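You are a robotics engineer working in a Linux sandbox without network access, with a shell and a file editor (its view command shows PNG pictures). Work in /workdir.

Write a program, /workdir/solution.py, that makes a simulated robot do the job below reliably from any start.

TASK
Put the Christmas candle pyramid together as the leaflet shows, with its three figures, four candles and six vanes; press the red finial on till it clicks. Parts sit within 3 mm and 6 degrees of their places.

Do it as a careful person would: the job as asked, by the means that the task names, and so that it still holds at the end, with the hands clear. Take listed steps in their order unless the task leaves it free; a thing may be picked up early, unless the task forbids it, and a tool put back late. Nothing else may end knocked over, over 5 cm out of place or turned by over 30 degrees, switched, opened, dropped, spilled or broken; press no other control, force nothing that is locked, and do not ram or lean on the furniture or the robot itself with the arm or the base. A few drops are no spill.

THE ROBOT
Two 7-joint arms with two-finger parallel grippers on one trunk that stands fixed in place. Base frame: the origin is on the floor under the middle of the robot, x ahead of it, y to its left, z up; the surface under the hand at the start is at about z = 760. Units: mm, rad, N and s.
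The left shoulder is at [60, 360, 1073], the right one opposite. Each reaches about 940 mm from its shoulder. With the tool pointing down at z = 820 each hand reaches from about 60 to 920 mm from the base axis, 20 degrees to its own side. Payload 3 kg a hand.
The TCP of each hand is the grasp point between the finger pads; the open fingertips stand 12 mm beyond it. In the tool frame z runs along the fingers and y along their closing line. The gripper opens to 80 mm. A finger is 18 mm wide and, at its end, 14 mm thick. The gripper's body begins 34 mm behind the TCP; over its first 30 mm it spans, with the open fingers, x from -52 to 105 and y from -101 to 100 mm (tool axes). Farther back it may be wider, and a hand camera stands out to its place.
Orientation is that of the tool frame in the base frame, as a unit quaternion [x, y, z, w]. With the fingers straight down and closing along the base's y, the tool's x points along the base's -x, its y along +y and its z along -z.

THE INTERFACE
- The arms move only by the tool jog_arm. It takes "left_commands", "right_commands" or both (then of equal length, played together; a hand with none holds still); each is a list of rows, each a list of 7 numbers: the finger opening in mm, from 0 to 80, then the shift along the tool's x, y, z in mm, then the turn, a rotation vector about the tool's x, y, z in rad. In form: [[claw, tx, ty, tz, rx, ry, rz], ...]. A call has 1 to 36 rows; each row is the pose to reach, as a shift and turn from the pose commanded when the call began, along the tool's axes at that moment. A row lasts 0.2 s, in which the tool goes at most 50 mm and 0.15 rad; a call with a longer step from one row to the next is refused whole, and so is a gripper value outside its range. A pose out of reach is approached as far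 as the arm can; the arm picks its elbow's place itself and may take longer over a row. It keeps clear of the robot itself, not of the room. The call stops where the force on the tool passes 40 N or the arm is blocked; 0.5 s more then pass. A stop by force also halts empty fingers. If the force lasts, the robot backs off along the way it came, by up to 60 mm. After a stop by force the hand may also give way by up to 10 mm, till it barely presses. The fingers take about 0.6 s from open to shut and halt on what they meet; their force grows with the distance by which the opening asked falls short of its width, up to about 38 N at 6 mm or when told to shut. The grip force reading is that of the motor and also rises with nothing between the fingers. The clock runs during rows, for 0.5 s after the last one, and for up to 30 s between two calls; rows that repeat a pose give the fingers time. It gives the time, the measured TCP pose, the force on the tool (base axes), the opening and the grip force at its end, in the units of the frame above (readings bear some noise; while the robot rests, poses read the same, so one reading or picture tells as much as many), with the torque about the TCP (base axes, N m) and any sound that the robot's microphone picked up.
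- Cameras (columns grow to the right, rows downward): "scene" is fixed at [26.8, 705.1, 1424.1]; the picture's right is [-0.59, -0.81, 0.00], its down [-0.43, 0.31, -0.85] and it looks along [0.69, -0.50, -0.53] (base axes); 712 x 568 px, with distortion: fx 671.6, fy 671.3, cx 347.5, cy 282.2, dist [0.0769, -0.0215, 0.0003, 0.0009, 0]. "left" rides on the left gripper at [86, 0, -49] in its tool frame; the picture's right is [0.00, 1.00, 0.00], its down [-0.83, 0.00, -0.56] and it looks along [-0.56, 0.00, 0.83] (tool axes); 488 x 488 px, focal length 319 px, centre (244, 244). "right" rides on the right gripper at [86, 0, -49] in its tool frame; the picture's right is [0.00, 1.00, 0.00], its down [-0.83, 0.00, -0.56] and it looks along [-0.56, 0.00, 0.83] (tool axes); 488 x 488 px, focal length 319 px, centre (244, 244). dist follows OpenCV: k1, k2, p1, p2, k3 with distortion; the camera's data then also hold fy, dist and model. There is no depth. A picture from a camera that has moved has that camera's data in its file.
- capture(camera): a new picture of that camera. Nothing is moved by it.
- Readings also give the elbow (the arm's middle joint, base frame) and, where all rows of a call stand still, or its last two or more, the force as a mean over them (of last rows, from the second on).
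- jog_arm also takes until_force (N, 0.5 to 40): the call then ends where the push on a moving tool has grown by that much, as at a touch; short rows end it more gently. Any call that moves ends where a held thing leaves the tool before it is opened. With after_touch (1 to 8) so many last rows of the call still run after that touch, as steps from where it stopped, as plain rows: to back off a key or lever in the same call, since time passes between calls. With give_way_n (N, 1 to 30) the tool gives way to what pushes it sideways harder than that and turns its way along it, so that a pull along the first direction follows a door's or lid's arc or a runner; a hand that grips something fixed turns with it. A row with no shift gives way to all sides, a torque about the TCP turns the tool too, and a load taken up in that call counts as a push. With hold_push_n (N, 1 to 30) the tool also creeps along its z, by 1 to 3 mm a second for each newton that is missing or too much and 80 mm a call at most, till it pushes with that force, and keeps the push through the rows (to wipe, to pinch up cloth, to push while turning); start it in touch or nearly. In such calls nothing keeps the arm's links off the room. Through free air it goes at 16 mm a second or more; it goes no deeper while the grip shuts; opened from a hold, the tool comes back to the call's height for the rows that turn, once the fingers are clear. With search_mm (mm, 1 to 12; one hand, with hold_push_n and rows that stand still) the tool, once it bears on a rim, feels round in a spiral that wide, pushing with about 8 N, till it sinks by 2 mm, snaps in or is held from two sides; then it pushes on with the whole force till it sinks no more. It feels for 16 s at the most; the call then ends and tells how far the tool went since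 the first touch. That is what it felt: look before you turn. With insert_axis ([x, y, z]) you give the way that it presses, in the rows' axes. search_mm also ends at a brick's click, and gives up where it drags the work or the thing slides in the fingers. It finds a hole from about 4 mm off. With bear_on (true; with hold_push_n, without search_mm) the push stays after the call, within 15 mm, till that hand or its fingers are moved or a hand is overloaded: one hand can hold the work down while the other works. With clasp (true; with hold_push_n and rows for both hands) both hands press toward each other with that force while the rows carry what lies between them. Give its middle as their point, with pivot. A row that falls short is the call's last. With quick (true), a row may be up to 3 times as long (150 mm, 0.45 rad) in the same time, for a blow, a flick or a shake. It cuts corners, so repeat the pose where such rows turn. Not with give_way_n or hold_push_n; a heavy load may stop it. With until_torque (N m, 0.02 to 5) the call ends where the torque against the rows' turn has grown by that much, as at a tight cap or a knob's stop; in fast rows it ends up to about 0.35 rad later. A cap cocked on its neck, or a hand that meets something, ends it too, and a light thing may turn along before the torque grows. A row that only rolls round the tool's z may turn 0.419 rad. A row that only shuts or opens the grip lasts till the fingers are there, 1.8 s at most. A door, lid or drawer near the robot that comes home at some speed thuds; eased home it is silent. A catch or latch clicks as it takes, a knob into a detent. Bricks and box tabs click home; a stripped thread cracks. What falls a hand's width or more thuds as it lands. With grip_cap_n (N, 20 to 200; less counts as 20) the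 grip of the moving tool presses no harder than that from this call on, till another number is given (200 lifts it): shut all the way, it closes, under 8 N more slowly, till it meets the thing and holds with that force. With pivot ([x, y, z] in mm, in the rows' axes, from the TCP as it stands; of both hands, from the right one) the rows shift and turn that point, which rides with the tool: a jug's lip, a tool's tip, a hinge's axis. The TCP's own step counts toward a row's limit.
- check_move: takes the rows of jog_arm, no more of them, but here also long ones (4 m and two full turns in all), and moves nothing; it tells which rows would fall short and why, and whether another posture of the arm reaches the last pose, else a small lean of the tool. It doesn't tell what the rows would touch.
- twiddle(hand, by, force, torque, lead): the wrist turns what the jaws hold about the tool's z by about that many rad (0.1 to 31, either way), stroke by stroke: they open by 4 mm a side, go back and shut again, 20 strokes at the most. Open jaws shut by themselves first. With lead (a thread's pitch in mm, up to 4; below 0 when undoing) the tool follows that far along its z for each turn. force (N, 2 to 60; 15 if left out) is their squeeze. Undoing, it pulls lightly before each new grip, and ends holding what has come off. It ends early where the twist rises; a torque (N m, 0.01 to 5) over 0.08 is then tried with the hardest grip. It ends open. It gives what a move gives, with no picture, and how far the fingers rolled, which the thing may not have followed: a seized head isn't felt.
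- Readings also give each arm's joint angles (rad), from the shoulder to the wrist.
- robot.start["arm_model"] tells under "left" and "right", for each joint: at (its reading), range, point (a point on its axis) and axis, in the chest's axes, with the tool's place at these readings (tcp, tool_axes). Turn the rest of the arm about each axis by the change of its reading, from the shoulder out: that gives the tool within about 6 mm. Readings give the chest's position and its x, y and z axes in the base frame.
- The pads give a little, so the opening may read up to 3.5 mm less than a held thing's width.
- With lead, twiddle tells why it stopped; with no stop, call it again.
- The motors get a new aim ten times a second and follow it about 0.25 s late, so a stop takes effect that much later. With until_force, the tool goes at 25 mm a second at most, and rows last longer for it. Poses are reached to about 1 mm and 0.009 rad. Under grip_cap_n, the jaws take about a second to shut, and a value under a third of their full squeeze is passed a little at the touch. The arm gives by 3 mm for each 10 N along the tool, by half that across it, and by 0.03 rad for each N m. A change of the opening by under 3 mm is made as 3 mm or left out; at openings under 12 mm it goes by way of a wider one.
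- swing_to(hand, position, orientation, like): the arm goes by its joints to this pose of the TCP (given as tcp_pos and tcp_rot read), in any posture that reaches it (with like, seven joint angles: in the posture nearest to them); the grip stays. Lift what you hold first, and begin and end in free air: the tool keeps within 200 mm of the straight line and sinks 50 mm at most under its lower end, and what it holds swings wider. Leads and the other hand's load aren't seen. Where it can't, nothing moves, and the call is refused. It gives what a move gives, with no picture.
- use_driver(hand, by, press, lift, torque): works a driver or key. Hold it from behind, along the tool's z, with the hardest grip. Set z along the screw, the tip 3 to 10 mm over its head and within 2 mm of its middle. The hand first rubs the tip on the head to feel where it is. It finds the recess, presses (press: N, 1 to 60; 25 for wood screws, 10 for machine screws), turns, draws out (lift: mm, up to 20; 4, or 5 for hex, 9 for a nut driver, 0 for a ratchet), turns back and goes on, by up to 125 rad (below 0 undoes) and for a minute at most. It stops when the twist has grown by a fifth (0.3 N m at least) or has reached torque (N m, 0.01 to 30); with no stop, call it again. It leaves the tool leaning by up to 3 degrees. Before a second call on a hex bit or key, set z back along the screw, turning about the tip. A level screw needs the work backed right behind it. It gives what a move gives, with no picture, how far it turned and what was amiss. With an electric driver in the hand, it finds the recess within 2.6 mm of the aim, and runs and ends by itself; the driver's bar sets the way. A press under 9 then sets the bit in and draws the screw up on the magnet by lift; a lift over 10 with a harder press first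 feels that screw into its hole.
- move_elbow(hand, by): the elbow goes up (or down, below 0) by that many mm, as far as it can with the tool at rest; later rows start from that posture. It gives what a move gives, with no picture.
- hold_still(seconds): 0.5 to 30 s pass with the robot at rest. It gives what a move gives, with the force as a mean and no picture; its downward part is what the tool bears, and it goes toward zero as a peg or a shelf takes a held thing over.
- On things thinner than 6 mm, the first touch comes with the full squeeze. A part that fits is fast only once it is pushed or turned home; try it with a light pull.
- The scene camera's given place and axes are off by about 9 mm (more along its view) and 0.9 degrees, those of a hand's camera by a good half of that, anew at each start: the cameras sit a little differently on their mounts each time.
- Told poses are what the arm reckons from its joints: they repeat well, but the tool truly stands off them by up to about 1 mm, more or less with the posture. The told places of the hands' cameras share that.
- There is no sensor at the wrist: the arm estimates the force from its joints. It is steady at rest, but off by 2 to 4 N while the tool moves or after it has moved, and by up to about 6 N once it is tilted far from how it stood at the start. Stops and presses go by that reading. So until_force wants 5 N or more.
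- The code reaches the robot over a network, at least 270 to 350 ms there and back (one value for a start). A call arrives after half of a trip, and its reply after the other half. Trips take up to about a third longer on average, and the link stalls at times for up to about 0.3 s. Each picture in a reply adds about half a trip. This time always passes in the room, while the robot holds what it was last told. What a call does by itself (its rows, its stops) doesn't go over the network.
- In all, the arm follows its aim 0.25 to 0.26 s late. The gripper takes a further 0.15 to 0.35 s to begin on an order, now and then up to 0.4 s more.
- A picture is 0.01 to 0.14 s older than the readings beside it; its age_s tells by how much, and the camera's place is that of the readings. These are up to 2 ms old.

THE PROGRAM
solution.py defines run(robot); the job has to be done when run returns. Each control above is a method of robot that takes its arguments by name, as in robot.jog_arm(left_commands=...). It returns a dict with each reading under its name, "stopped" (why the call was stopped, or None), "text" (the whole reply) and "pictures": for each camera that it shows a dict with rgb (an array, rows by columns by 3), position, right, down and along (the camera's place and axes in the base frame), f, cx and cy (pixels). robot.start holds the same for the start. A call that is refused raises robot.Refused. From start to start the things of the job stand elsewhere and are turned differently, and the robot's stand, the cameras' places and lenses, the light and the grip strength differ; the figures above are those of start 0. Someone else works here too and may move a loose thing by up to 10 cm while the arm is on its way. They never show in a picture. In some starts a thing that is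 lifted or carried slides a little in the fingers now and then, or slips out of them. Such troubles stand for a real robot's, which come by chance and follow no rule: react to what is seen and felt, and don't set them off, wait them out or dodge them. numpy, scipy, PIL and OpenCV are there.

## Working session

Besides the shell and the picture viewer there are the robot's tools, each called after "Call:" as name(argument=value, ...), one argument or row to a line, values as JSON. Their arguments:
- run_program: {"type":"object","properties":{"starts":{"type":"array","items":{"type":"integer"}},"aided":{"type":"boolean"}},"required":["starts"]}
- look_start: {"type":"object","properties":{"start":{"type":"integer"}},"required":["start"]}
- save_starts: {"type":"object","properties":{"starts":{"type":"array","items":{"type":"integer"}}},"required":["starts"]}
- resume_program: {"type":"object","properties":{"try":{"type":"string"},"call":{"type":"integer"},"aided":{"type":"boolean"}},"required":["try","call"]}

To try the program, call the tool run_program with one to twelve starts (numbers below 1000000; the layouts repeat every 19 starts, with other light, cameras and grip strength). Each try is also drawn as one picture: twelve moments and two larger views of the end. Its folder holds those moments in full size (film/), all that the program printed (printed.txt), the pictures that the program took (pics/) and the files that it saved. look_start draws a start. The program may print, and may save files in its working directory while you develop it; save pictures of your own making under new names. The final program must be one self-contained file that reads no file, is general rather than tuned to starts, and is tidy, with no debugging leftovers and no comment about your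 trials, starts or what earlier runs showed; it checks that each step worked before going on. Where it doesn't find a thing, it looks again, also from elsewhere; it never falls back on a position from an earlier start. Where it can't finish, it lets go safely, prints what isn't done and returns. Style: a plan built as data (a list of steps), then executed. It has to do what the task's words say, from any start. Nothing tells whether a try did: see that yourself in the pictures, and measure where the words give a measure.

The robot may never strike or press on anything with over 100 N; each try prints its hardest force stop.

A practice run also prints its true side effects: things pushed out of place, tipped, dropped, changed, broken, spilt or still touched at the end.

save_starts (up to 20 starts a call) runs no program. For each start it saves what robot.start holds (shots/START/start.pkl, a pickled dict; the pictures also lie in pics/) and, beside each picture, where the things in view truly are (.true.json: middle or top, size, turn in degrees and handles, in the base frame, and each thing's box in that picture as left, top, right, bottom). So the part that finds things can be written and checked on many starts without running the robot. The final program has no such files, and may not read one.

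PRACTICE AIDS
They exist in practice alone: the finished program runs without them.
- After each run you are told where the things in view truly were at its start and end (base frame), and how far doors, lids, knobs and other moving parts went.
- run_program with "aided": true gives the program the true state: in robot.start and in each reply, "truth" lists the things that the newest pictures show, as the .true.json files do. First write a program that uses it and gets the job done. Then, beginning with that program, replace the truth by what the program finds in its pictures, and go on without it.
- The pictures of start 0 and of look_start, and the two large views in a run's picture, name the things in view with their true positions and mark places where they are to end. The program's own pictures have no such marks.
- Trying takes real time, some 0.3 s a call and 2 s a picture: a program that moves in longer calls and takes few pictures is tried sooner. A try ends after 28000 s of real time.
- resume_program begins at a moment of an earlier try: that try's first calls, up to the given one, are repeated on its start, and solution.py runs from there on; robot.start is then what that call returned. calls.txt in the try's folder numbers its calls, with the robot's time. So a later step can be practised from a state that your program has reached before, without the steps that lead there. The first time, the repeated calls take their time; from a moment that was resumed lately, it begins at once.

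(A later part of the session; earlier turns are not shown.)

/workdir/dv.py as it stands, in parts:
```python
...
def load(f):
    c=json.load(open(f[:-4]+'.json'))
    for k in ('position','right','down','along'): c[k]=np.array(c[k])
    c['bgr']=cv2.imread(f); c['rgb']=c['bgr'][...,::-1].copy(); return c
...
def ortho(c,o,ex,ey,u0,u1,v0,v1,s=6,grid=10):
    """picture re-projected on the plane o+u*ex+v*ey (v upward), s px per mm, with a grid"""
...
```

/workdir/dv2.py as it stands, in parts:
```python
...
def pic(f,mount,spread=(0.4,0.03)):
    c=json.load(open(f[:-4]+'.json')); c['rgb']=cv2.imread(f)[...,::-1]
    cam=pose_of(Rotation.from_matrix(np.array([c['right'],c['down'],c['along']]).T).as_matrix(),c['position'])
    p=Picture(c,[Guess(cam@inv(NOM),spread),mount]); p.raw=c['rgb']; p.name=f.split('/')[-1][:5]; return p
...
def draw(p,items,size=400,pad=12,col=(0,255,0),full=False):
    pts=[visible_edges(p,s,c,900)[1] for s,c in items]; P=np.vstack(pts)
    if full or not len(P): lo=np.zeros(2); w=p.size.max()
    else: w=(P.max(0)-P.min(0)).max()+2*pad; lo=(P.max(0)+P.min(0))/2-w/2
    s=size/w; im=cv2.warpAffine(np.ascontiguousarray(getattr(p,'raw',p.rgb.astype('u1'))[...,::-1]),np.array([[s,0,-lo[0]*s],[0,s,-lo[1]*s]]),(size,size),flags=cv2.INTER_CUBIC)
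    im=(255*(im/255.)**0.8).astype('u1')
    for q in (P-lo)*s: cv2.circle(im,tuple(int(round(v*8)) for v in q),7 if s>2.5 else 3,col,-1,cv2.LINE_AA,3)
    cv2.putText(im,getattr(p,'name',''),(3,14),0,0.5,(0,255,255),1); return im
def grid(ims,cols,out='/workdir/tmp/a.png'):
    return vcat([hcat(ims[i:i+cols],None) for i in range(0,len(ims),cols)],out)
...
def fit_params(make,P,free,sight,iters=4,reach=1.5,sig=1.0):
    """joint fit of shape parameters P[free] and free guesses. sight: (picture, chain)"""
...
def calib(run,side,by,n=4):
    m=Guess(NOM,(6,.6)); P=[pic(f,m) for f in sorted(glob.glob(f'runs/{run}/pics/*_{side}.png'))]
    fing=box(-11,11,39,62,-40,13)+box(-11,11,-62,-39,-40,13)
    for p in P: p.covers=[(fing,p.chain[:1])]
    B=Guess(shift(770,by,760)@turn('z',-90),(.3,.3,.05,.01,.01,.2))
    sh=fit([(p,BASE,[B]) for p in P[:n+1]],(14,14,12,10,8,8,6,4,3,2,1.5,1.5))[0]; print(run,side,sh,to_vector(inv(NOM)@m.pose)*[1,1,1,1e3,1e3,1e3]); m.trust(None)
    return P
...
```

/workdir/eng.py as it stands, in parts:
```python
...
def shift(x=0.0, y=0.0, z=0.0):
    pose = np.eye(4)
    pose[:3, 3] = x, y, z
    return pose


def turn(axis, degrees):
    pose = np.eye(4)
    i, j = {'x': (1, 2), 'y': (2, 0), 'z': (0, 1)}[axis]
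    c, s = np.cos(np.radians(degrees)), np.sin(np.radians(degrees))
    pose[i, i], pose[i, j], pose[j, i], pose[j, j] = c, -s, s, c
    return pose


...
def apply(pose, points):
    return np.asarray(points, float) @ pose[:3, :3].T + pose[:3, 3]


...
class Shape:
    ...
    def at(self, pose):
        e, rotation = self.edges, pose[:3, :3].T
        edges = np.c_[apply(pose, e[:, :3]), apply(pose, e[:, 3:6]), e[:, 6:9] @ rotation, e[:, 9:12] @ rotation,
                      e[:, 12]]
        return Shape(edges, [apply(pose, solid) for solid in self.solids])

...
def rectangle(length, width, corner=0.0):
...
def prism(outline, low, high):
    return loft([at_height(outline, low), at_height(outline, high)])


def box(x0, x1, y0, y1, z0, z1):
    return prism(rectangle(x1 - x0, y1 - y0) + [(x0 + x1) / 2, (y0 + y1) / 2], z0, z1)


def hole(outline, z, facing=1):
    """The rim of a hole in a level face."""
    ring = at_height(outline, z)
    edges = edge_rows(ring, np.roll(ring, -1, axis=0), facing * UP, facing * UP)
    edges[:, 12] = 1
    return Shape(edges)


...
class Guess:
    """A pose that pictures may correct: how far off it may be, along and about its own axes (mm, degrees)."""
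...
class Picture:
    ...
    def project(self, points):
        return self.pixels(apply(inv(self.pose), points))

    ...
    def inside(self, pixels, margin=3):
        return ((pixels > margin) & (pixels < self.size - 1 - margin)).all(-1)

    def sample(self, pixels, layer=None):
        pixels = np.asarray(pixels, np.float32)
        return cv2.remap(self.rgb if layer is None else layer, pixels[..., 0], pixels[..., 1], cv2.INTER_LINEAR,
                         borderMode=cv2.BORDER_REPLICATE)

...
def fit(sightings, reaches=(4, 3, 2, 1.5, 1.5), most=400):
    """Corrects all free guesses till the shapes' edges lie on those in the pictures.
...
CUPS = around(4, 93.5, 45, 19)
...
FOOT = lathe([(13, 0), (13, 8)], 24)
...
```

View /workdir/tmp/a.png

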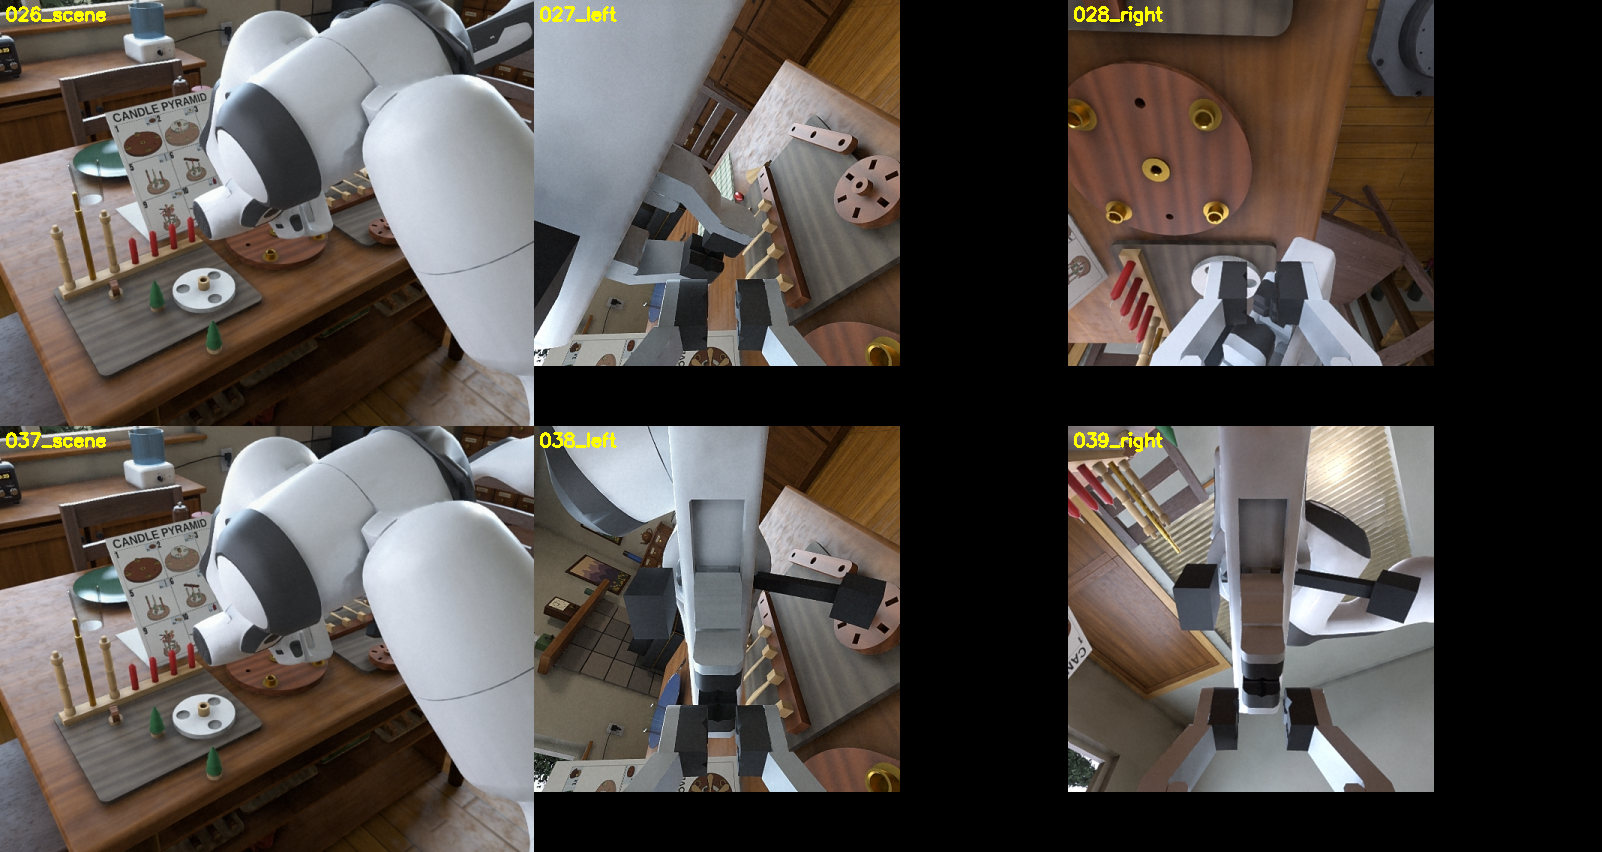

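```bash
cd /workdir
cat runs/010_start0/pics/027_left.json; echo; ls runs/009_start6; head -c 600 runs/009_start6/printed.txt; cat src/e1.py
```

```text
{"position": [575.1, 139.9, 1013.4], "right": [-0.5014, 0.0002, -0.8652], "down": [0.7149, 0.5633, -0.4142], "along": [0.4873, -0.8263, -0.2826], "f": 318.8, "cx": 244.0, "cy": 244.0, "age_s": 0.04}
calls.txt
film
film.png
pics
printed.txt
solution.py
def run(robot):
    L, Rr = Arm(robot, 'left'), Arm(robot, 'right')
    tr = {t['name']: t for t in robot.start['truth']}
    B = np.array(tr['pyramid base']['centre'], float)
    def cam(A, c, pitch, yaw):
        R = Rz(yaw) @ Ry(-pitch) @ DOWN
        A.go(np.asarray(c, float) - R @ CAM_AT, R); robot.capture(camera=A.side)
    Rr.go([520, -420, 1100], DOWN)
    cam(L, [540, 120, 1200], -8, 0)
    def views(A, t, vs):
        for d, pitch, yaw in vs:
            R = Rz(yaw) @ Ry(-pitch) @ DOWN
            cam(A, np.asarray(t, float) - d * (R @ CAM_ALONG), pitch, yaw)
    views(L, B, [(200, 5, 20), (300, 0, -25), (250, 10, -65)])
    for x, y in ((590, 150), (690, 260), (690, 400), (580, 400)):
        cam(L, [x, B[1] + y, 1075], -14, 0)
    b = np.array(tr['little bear']['centre'], float)
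    if b[0] < 610:
        views(L, b, [(130, -20, 0), (120, 0, -60), (120, 0, -120), (120, 25, -100), (120, 25, -50), (120, 25, 0), (120, 20, 45)])
    L.go([*L.p[:2], 1100]); L.go([520, 420, 1100], DOWN)
    views(Rr, B, [(200, 15, -10), (300, 8, 25), (250, 15, 65)])
    for x, y in ((590, -130), (710, -220), (710, -400), (590, -340), (620, -520)):
        cam(Rr, [x, B[1] + y, 1050], -10, 0)
```

```bash
cd /workdir; cat >> src/c_parts.py <<'E'
BEAR = FOOT + prism(np.array([(-13.2, 8), (8.3, 8), (9, 19.5), (16.5, 21.3), (17.5, 23.5), (11.5, 31), (3.8, 32), (-10.5, 31),
                              (-15, 27), (-15.8, 18.5)]), -6, 6).at(turn('x', 90))
E
cat src/a_geom.py src/b_fit.py src/c_parts.py > eng.py
cat > c1.py <<'E'
from dv2 import *
import os
def truth(s):
    d={}
    for f in glob.glob(f'shots/{s}/pics/*.true.json'):
        for t in json.load(open(f))['things']: d[(t['name'],tuple(t['centre']))]=t
    return list(d.values())
if __name__=='__main__':
  out={}
  for s in (2,5,6,11,13,15):
    T=truth(s); by=[t for t in T if t['name']=='pyramid base'][0]['centre'][1]
    for side in ('left','right'):
        P=calib(f'009_start{s}',side,by,4 if side=='left' else 3); out[s,side]=P[0].chain[1].pose
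  pickle.dump(out,open('tmp/m9.pkl','wb'))
E
python c1.py
cat > c2.py <<'E'
from c1 import *
M=pickle.load(open('tmp/m9.pkl','rb'))
np.set_printoptions(precision=2, suppress=True, linewidth=200)
rows={}
for s in (2,5,6,11,13,15):
    T=truth(s); by=[t for t in T if t['name']=='pyramid base'][0]['centre'][1]
    pts={'base':[[770+a,by+b,778] for a,b in((50,0),(-50,0),(0,50),(0,-50),(-90,0),(-40,40),(-40,-40))],
         'table':[[x,by+y,760] for x in(560,590) for y in(-100,0,100,-300,300)],
         'mat':[[x,by+y,770] for x in(640,680,740) for y in(-300,-200,-400,330,420)],
         'cup':[apply(shift(770,by,760)@turn('z',-90)@c,[13.5*np.cos(a),13.5*np.sin(a),0]) for c in CUPS for a in (0,1.5,3,4.5)],
         'dark':[[770,by+78,778],[770,by-78,778]]}
    for t in T:
        c=np.array(t['centre']); n=t['name'].split()[-1]
        if n=='turntable': pts.setdefault(n,[]).extend([c+[20,0,-4],c+[-25,25,-4],c+[-25,-25,-4]])
        elif n=='hub': pts.setdefault(n,[]).extend([c+[17,0,4],c+[-17,0,4],c+[0,17,4]])
        elif n=='beam': pts.setdefault(n,[]).extend([c+[k*np.cos(np.radians(t['yaw'])),k*np.sin(np.radians(t['yaw'])),6] for k in(-40,40)])
        elif n=='bear': pts.setdefault(n,[]).append(c+[0,0,8])
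        elif n=='vane': pts.setdefault(n,[]).append(c+[15,0,8])
        elif n!='base': pts.setdefault(n,[]).append(c)
    for side in ('left','right'):
        col={}
        for f in sorted(glob.glob(f'runs/009_start{s}/pics/*_{side}.png'))[:9]:
            p=pic(f,Guess(M[s,side]))
            for n,X in pts.items():
                px=p.project(np.array(X,float)); ok=p.inside(px)&(px[:,1]<330)
                if ok.any(): col.setdefault(n,[]).append(p.sample(px[ok][None])[0])
            col.setdefault('finger',[]).append(p.sample(np.array([[[20,455.],[468,455]]]))[0])
        for n,c in col.items():
            c=np.log(np.vstack(c)+4); F=np.c_[c[:,0]-c[:,1],c[:,2]-c[:,1],c[:,1]]
            rows.setdefault(n,[]).append(np.r_[np.median(F,0),np.median(abs(F-np.median(F,0)),0)*1.48])
for n,r in rows.items():
    r=np.array(r); print('%-10s'%n,'mean',r[:,:3].mean(0),'between',r[:,:3].std(0),'within',np.median(r[:,3:],0),'lo',r[:,:3].min(0),'hi',r[:,:3].max(0))
for n in('base','mat','finger','table'): print(n); print(np.array(rows[n])[:,:3].T)
E
python c2.py
```

```text
009_start2 left [0.6  0.61 0.6  0.61 0.6 ] [-2.41  6.21  2.87  4.12  0.22  4.25]
009_start2 right [0.69 0.64 0.7  0.67] [ 5.32  1.57 -3.23  4.71 -8.4   3.58]
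009_start5 left [0.71 0.72 0.7  0.73 0.69] [-0.94  1.5  -7.59  0.73  7.43  1.29]
009_start5 right [0.66 0.64 0.7  0.68] [ 7.2   1.81 12.11 -0.68 -8.81  1.07]
009_start6 left [0.   0.69 0.66 0.69 0.67] [-3.79 -0.21 -1.28  2.01  7.55 -1.27]
009_start6 right [0.68 0.66 0.7  0.67] [-4.59 -1.55  8.35  1.27 -1.68  1.87]
009_start11 left [0.66 0.65 0.62 0.65 0.64] [ 0.19 -0.38  4.54 -0.51  8.08 -2.75]
009_start11 right [0.47 0.52 0.51 0.5 ] [ 1.38 -0.63  0.67  7.25  7.87 -4.32]
009_start13 left [0.59 0.61 0.62 0.62 0.62] [ -3.36   4.19 -17.23   3.47  -1.12   5.31]
009_start13 right [0.59 0.55 0.57 0.53] [-1.82  2.41  1.67 -3.58  2.   -3.1 ]
009_start15 left [0.   0.63 0.64 0.61 0.62] [-2.19  2.43 -8.69  1.38  6.01  6.38]
009_start15 right [0.63 0.63 0.65 0.63] [-1.83  1.32  8.6   8.96 -3.77  7.41]
base       mean [ 0.39 -0.21  4.39] between [0.03 0.02 0.07] within [0.04 0.07 0.08] lo [ 0.36 -0.26  4.29] hi [ 0.46 -0.19  4.54]
table      mean [ 0.35 -0.39  4.44] between [0.03 0.03 0.08] within [0.03 0.08 0.1 ] lo [ 0.31 -0.44  4.27] hi [ 0.4  -0.35  4.57]
mat        mean [ 0.09 -0.09  4.5 ] between [0.03 0.02 0.15] within [0.02 0.03 0.17] lo [ 0.05 -0.13  4.21] hi [ 0.14 -0.06  4.73]
cup        mean [ 0.27 -0.91  4.41] between [0.03 0.03 0.07] within [0.09 0.2  0.25] lo [ 0.22 -0.95  4.3 ] hi [ 0.32 -0.86  4.54]
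dark       mean [ 0.73 -0.43  2.35] between [0.06 0.04 0.11] within [0.1  0.12 0.37] lo [ 0.63 -0.5   2.09] hi [ 0.8  -0.38  2.49]
turntable  mean [-0.03  0.03  5.4 ] between [0.02 0.01 0.06] within [0.   0.   0.04] lo [-0.06 -0.    5.28] hi [0.03 0.05 5.53]
bear       mean [ 0.32 -0.23  4.46] between [0.04 0.04 0.11] within [0.02 0.03 0.06] lo [ 0.28 -0.29  4.24] hi [ 0.4  -0.18  4.61]
spruce     mean [-0.63 -0.41  4.56] between [0.05 0.05 0.13] within [0.02 0.04 0.14] lo [-0.67 -0.46  4.35] hi [-0.54 -0.3   4.69]
candle     mean [ 1.37 -0.09  3.43] between [0.05 0.03 0.09] within [0.05 0.03 0.08] lo [ 1.33 -0.13  3.35] hi [ 1.46 -0.06  3.56]
finger     mean [-0.07  0.08  5.17] between [0.02 0.01 0.12] within [0.02 0.01 0.15] lo [-0.11  0.05  4.93] hi [-0.03  0.1   5.31]
hub        mean [ 0.38 -0.21  4.37] between [0.05 0.05 0.13] within [0.05 0.07 0.14] lo [ 0.29 -0.28  4.24] hi [ 0.44 -0.11  4.61]
vane       mean [ 0.15 -0.18  4.69] between [0.08 0.08 0.33] within [0.04 0.07 0.22] lo [ 0.04 -0.34  4.29] hi [ 0.31 -0.06  5.23]
pillar     mean [ 0.19 -0.36  4.61] between [0.03 0.01 0.07] within [0.02 0.03 0.19] lo [ 0.16 -0.38  4.5 ] hi [ 0.26 -0.34  4.71]
beam       mean [ 0.36 -0.21  4.54] between [0.06 0.05 0.12] within [0.03 0.05 0.08] lo [ 0.28 -0.3   4.39] hi [ 0.45 -0.14  4.72]
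spindle    mean [ 0.29 -1.1   4.19] between [0. 0. 0.] within [0. 0. 0.] lo [ 0.29 -1.1   4.19] hi [ 0.29 -1.1   4.19]
base
[[ 0.38  0.37  0.46  0.36  0.4   0.4   0.41  0.4   0.38  0.41  0.36  0.4 ]
 [-0.21 -0.19 -0.26 -0.19 -0.21 -0.21 -0.22 -0.22 -0.21 -0.23 -0.19 -0.19]
 [ 4.33  4.43  4.32  4.44  4.36  4.38  4.31  4.39  4.54  4.29  4.48  4.43]]
mat
[[ 0.07  0.07  0.14  0.05  0.08  0.09  0.09  0.11  0.05  0.11  0.05  0.11]
 [-0.06 -0.1  -0.1  -0.09 -0.06 -0.09 -0.09 -0.13 -0.07 -0.11 -0.06 -0.11]
 [ 4.58  4.42  4.6   4.35  4.63  4.49  4.55  4.31  4.73  4.21  4.67  4.45]]
finger
[[-0.1  -0.08 -0.03 -0.11 -0.08 -0.07 -0.07 -0.07 -0.04 -0.08 -0.08 -0.07]
 [ 0.08  0.08  0.06  0.1   0.09  0.07  0.08  0.07  0.05  0.07  0.08  0.08]
 [ 5.25  5.24  5.11  4.98  5.28  5.24  5.22  5.19  4.93  5.19  5.06  5.31]]
table
[[ 0.32  0.33  0.4   0.32  0.34  0.37  0.35  0.35  0.34  0.39  0.31  0.38]
 [-0.35 -0.38 -0.41 -0.4  -0.39 -0.39 -0.38 -0.38 -0.37 -0.44 -0.37 -0.43]
 [ 4.48  4.54  4.47  4.5   4.42  4.32  4.4   4.39  4.49  4.27  4.57  4.46]]
```

```bash
cd /workdir; cat > c3.py <<'E'
from c1 import *
COL={ # log R/G, log B/G, log G ; spreads
 'table':((.35,-.39,4.45),(.05,.09,.25)),'glare':((.2,-.1,4.9),(.06,.08,.25)),'mat':((.09,-.09,4.45),(.04,.05,.45)),
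 'brown':((.40,-.21,4.35),(.08,.07,.35)),'pale':((.16,-.32,5.05),(.05,.07,.35)),'brass':((.25,-.95,4.4),(.1,.3,.5)),
 'red':((1.2,-.08,3.6),(.35,.12,.5)),'green':((-.6,-.4,4.4),(.2,.12,.5)),'white':((-.04,.04,5.3),(.04,.04,.25)),'dark':((.5,-.35,2.5),(.3,.3,.5))}
PAL=np.array([(30,70,110),(60,100,140),(70,70,70),(200,0,200),(150,255,255),(0,160,255),(0,0,255),(0,255,0),(255,255,255),(255,0,0)],'u1')
def classes(rgb):
    c=np.log(cv2.GaussianBlur(rgb.astype('f4'),(0,0),.8)+4); F=np.stack([c[...,0]-c[...,1],c[...,2]-c[...,1],c[...,1]],-1)
    ref=np.median(np.vstack([F[450:460,15:25].reshape(-1,3),F[450:460,463:473].reshape(-1,3)]),0); F[...,:2]-=ref[:2]-[-.07,.08]
    L=np.stack([-0.5*(((F-m)/s)**2).sum(-1)-np.log(np.prod(s)) for m,s in COL.values()],-1)
    return L.argmax(-1)
if __name__=='__main__':
  ims=[]
  for s,side,k in ((2,'right',5),(5,'right',6),(11,'right',6),(13,'right',7),(15,'left',5),(13,'left',6),(11,'left',0),(15,'right',0)):
    f=sorted(glob.glob(f'runs/009_start{s}/pics/*_{side}.png'))[k]; im=cv2.imread(f)
    ims+=[cv2.resize(x,(400,400),interpolation=cv2.INTER_AREA) for x in (im,PAL[classes(im[...,::-1])])]
  grid(ims,4)
E
python c3.py
```

```text
(no output)
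```

View /workdir/tmp/a.png

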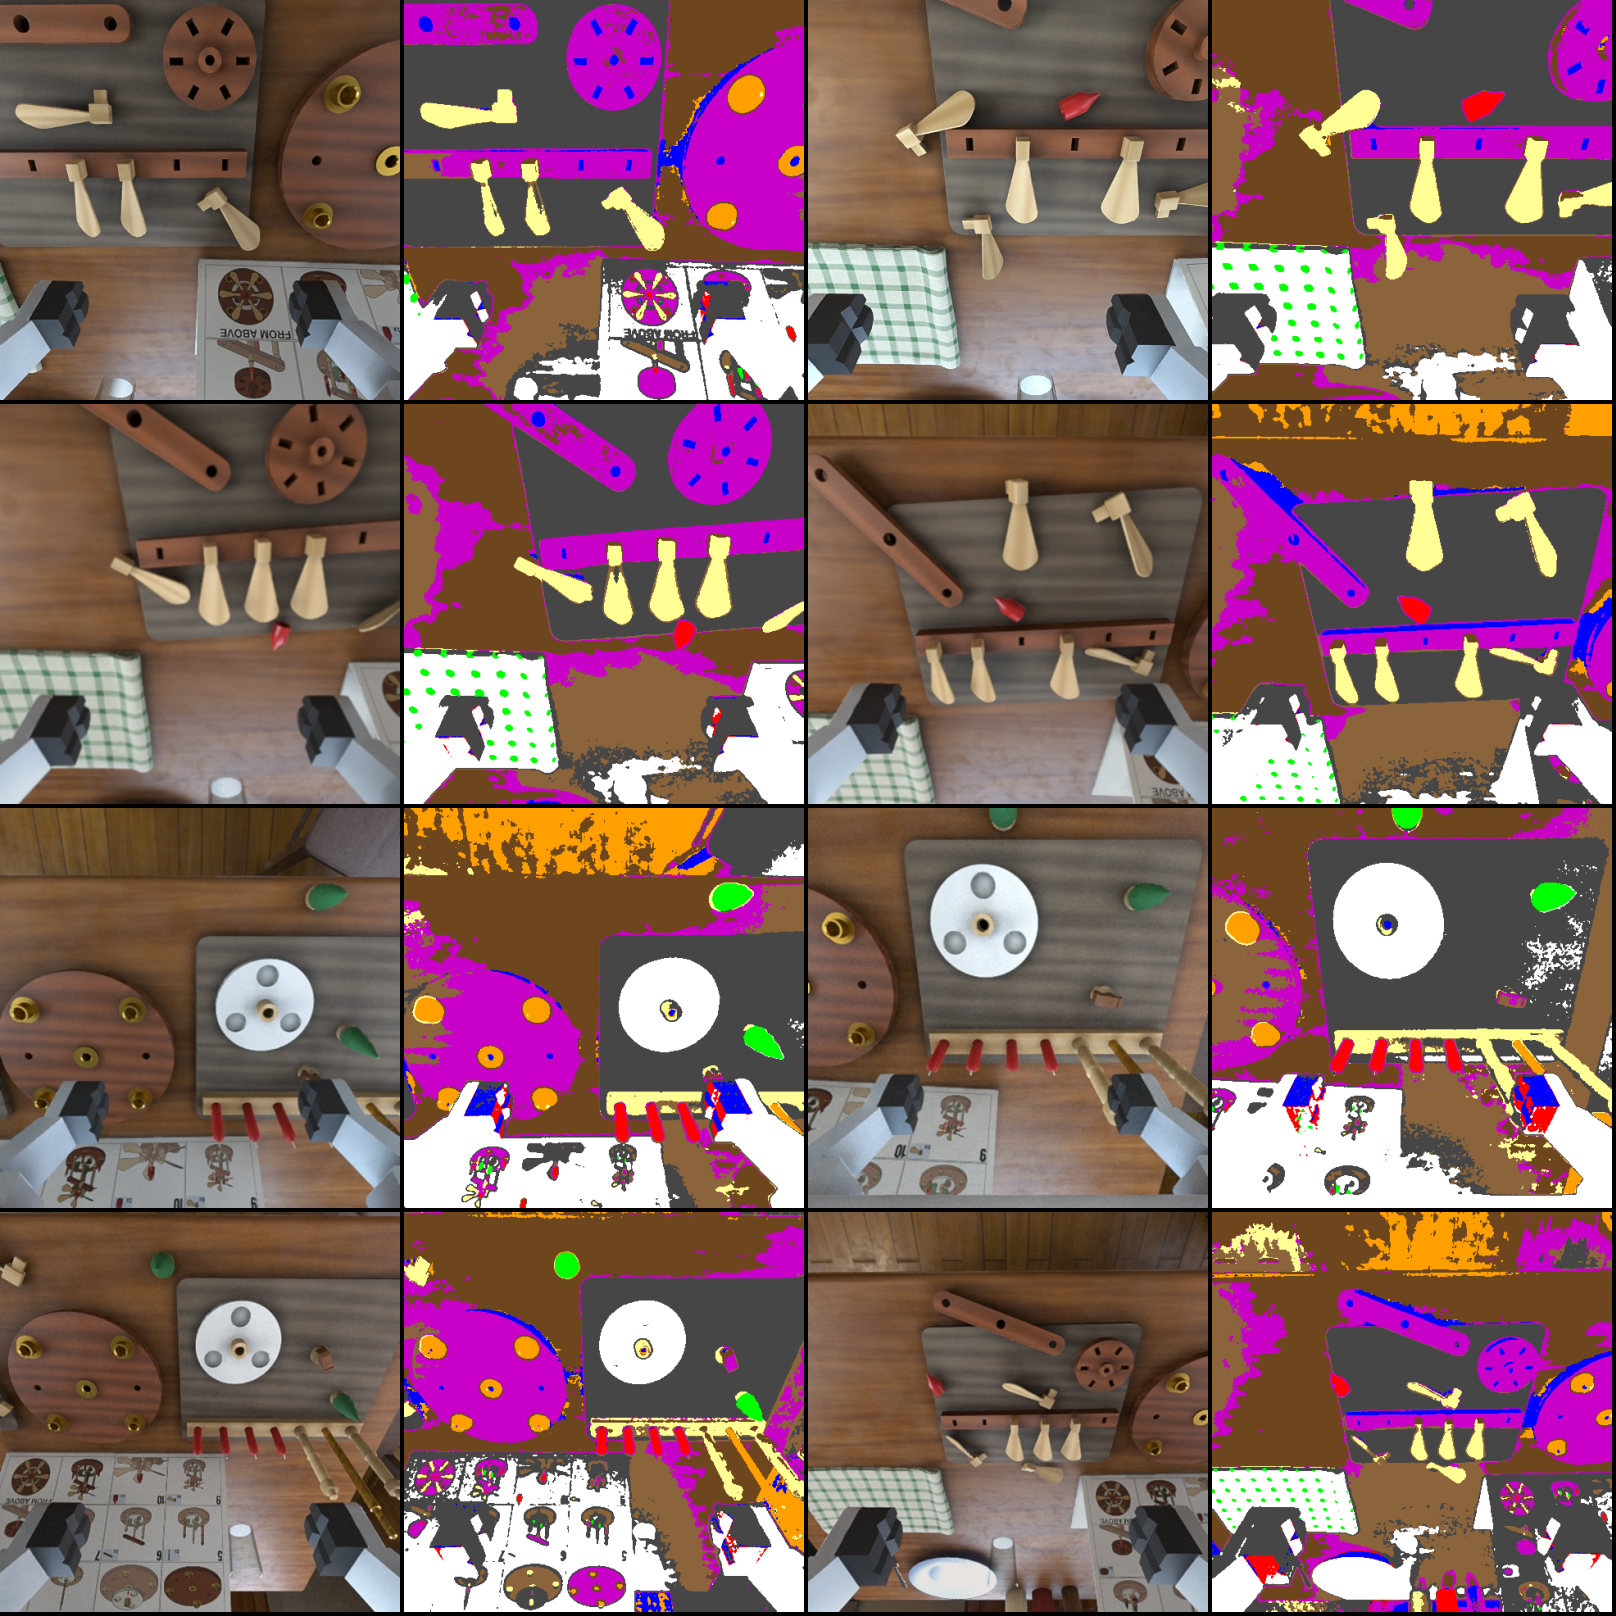

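```bash
cd /workdir; cat > m3.py <<'E'
from c1 import *
M=pickle.load(open('tmp/m9.pkl','rb'))
fing=box(-11,11,39,62,-40,13)+box(-11,11,-62,-39,-40,13)
def pics(s,side):
    P=[pic(f,Guess(M[s,side])) for f in sorted(glob.glob(f'runs/009_start{s}/pics/*_{side}.png'))[:9]]
    for p in P: p.covers=[(fing,p.chain[:1])]
    return P
if __name__=='__main__':
  for s in (2,15):
    by=[t for t in truth(s) if t['name']=='pyramid base'][0]['centre'][1]
    P=pics(s,'left'); G=Guess(shift(750,by+305,760),(5,5,.01,.01,.01,2))
    def mat(P): return hole(rectangle(P['l'],P['w'],P['c']),10)
    Q=dict(l=270,w=320,c=10); fit([(p,mat(Q),[G]) for p in P[5:]],(10,8,6,4,3)); fit_params(mat,Q,list(Q),[(p,[G]) for p in P[5:]],6,4,5); print(pp(G.pose),by)
    def rack(P): return prism(rectangle(P['l'],P['w']),0,P['h'])
    Q=dict(l=30,w=304,h=14); G=Guess(shift(848,by+305,770),(2,2,.01,.01,.01,1)); fit_params(rack,Q,list(Q),[(p,[G]) for p in P[2:]],6,2,2); print(pp(G.pose))
    ims=[draw(P[7],[(rack(Q),[G])],700)]
  # leaflet bottom edge in all layouts from the start pictures
  from dv import load, ortho
  ims=[]
  for s in range(19):
    by=[t for t in truth(s) if t['name']=='pyramid base'][0]['centre'][1]
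    c=load(f'shots/{s}/pics/000_left.png'); d=load(f'shots/{s}/pics/000_right.png')
    a=ortho(c,(0,by,760),(0,-1,0),(1,0,0),-350,0,820,1000,.75,50); b=ortho(d,(0,by,760),(0,-1,0),(1,0,0),0,350,820,1000,.75,50)
    im=np.hstack([a,b]); cv2.putText(im,'%d'%s,(250,30),0,.7,(0,0,255),2); ims.append(im)
  grid(ims,3)
E
python m3.py
```

```text
l=269.59(0.19) w=320.04(0.23) c=16.22(0.25) | shares [0.77 0.65 0.67 0.75]
[749.8  424.83 760.  ] yaw -0.0 tilt 0.0 120.0
l=30.35(0.08) w=300.75(0.30) h=13.41(0.11) | shares [0.86 0.7  0.82 0.77 0.74 0.75 0.7 ]
[848.16 425.02 770.  ] yaw -0.0 tilt 0.0
l=269.60(0.19) w=319.57(0.22) c=16.22(0.24) | shares [0.76 0.7  0.7  0.76]
[750.08 424.82 760.  ] yaw -0.1 tilt 0.0 120.0
l=30.30(0.08) w=307.05(0.35) h=13.37(0.11) | shares [0.82 0.73 0.9  0.74 0.71 0.72 0.64]
[848.38 428.2  770.  ] yaw -0.1 tilt 0.0
```

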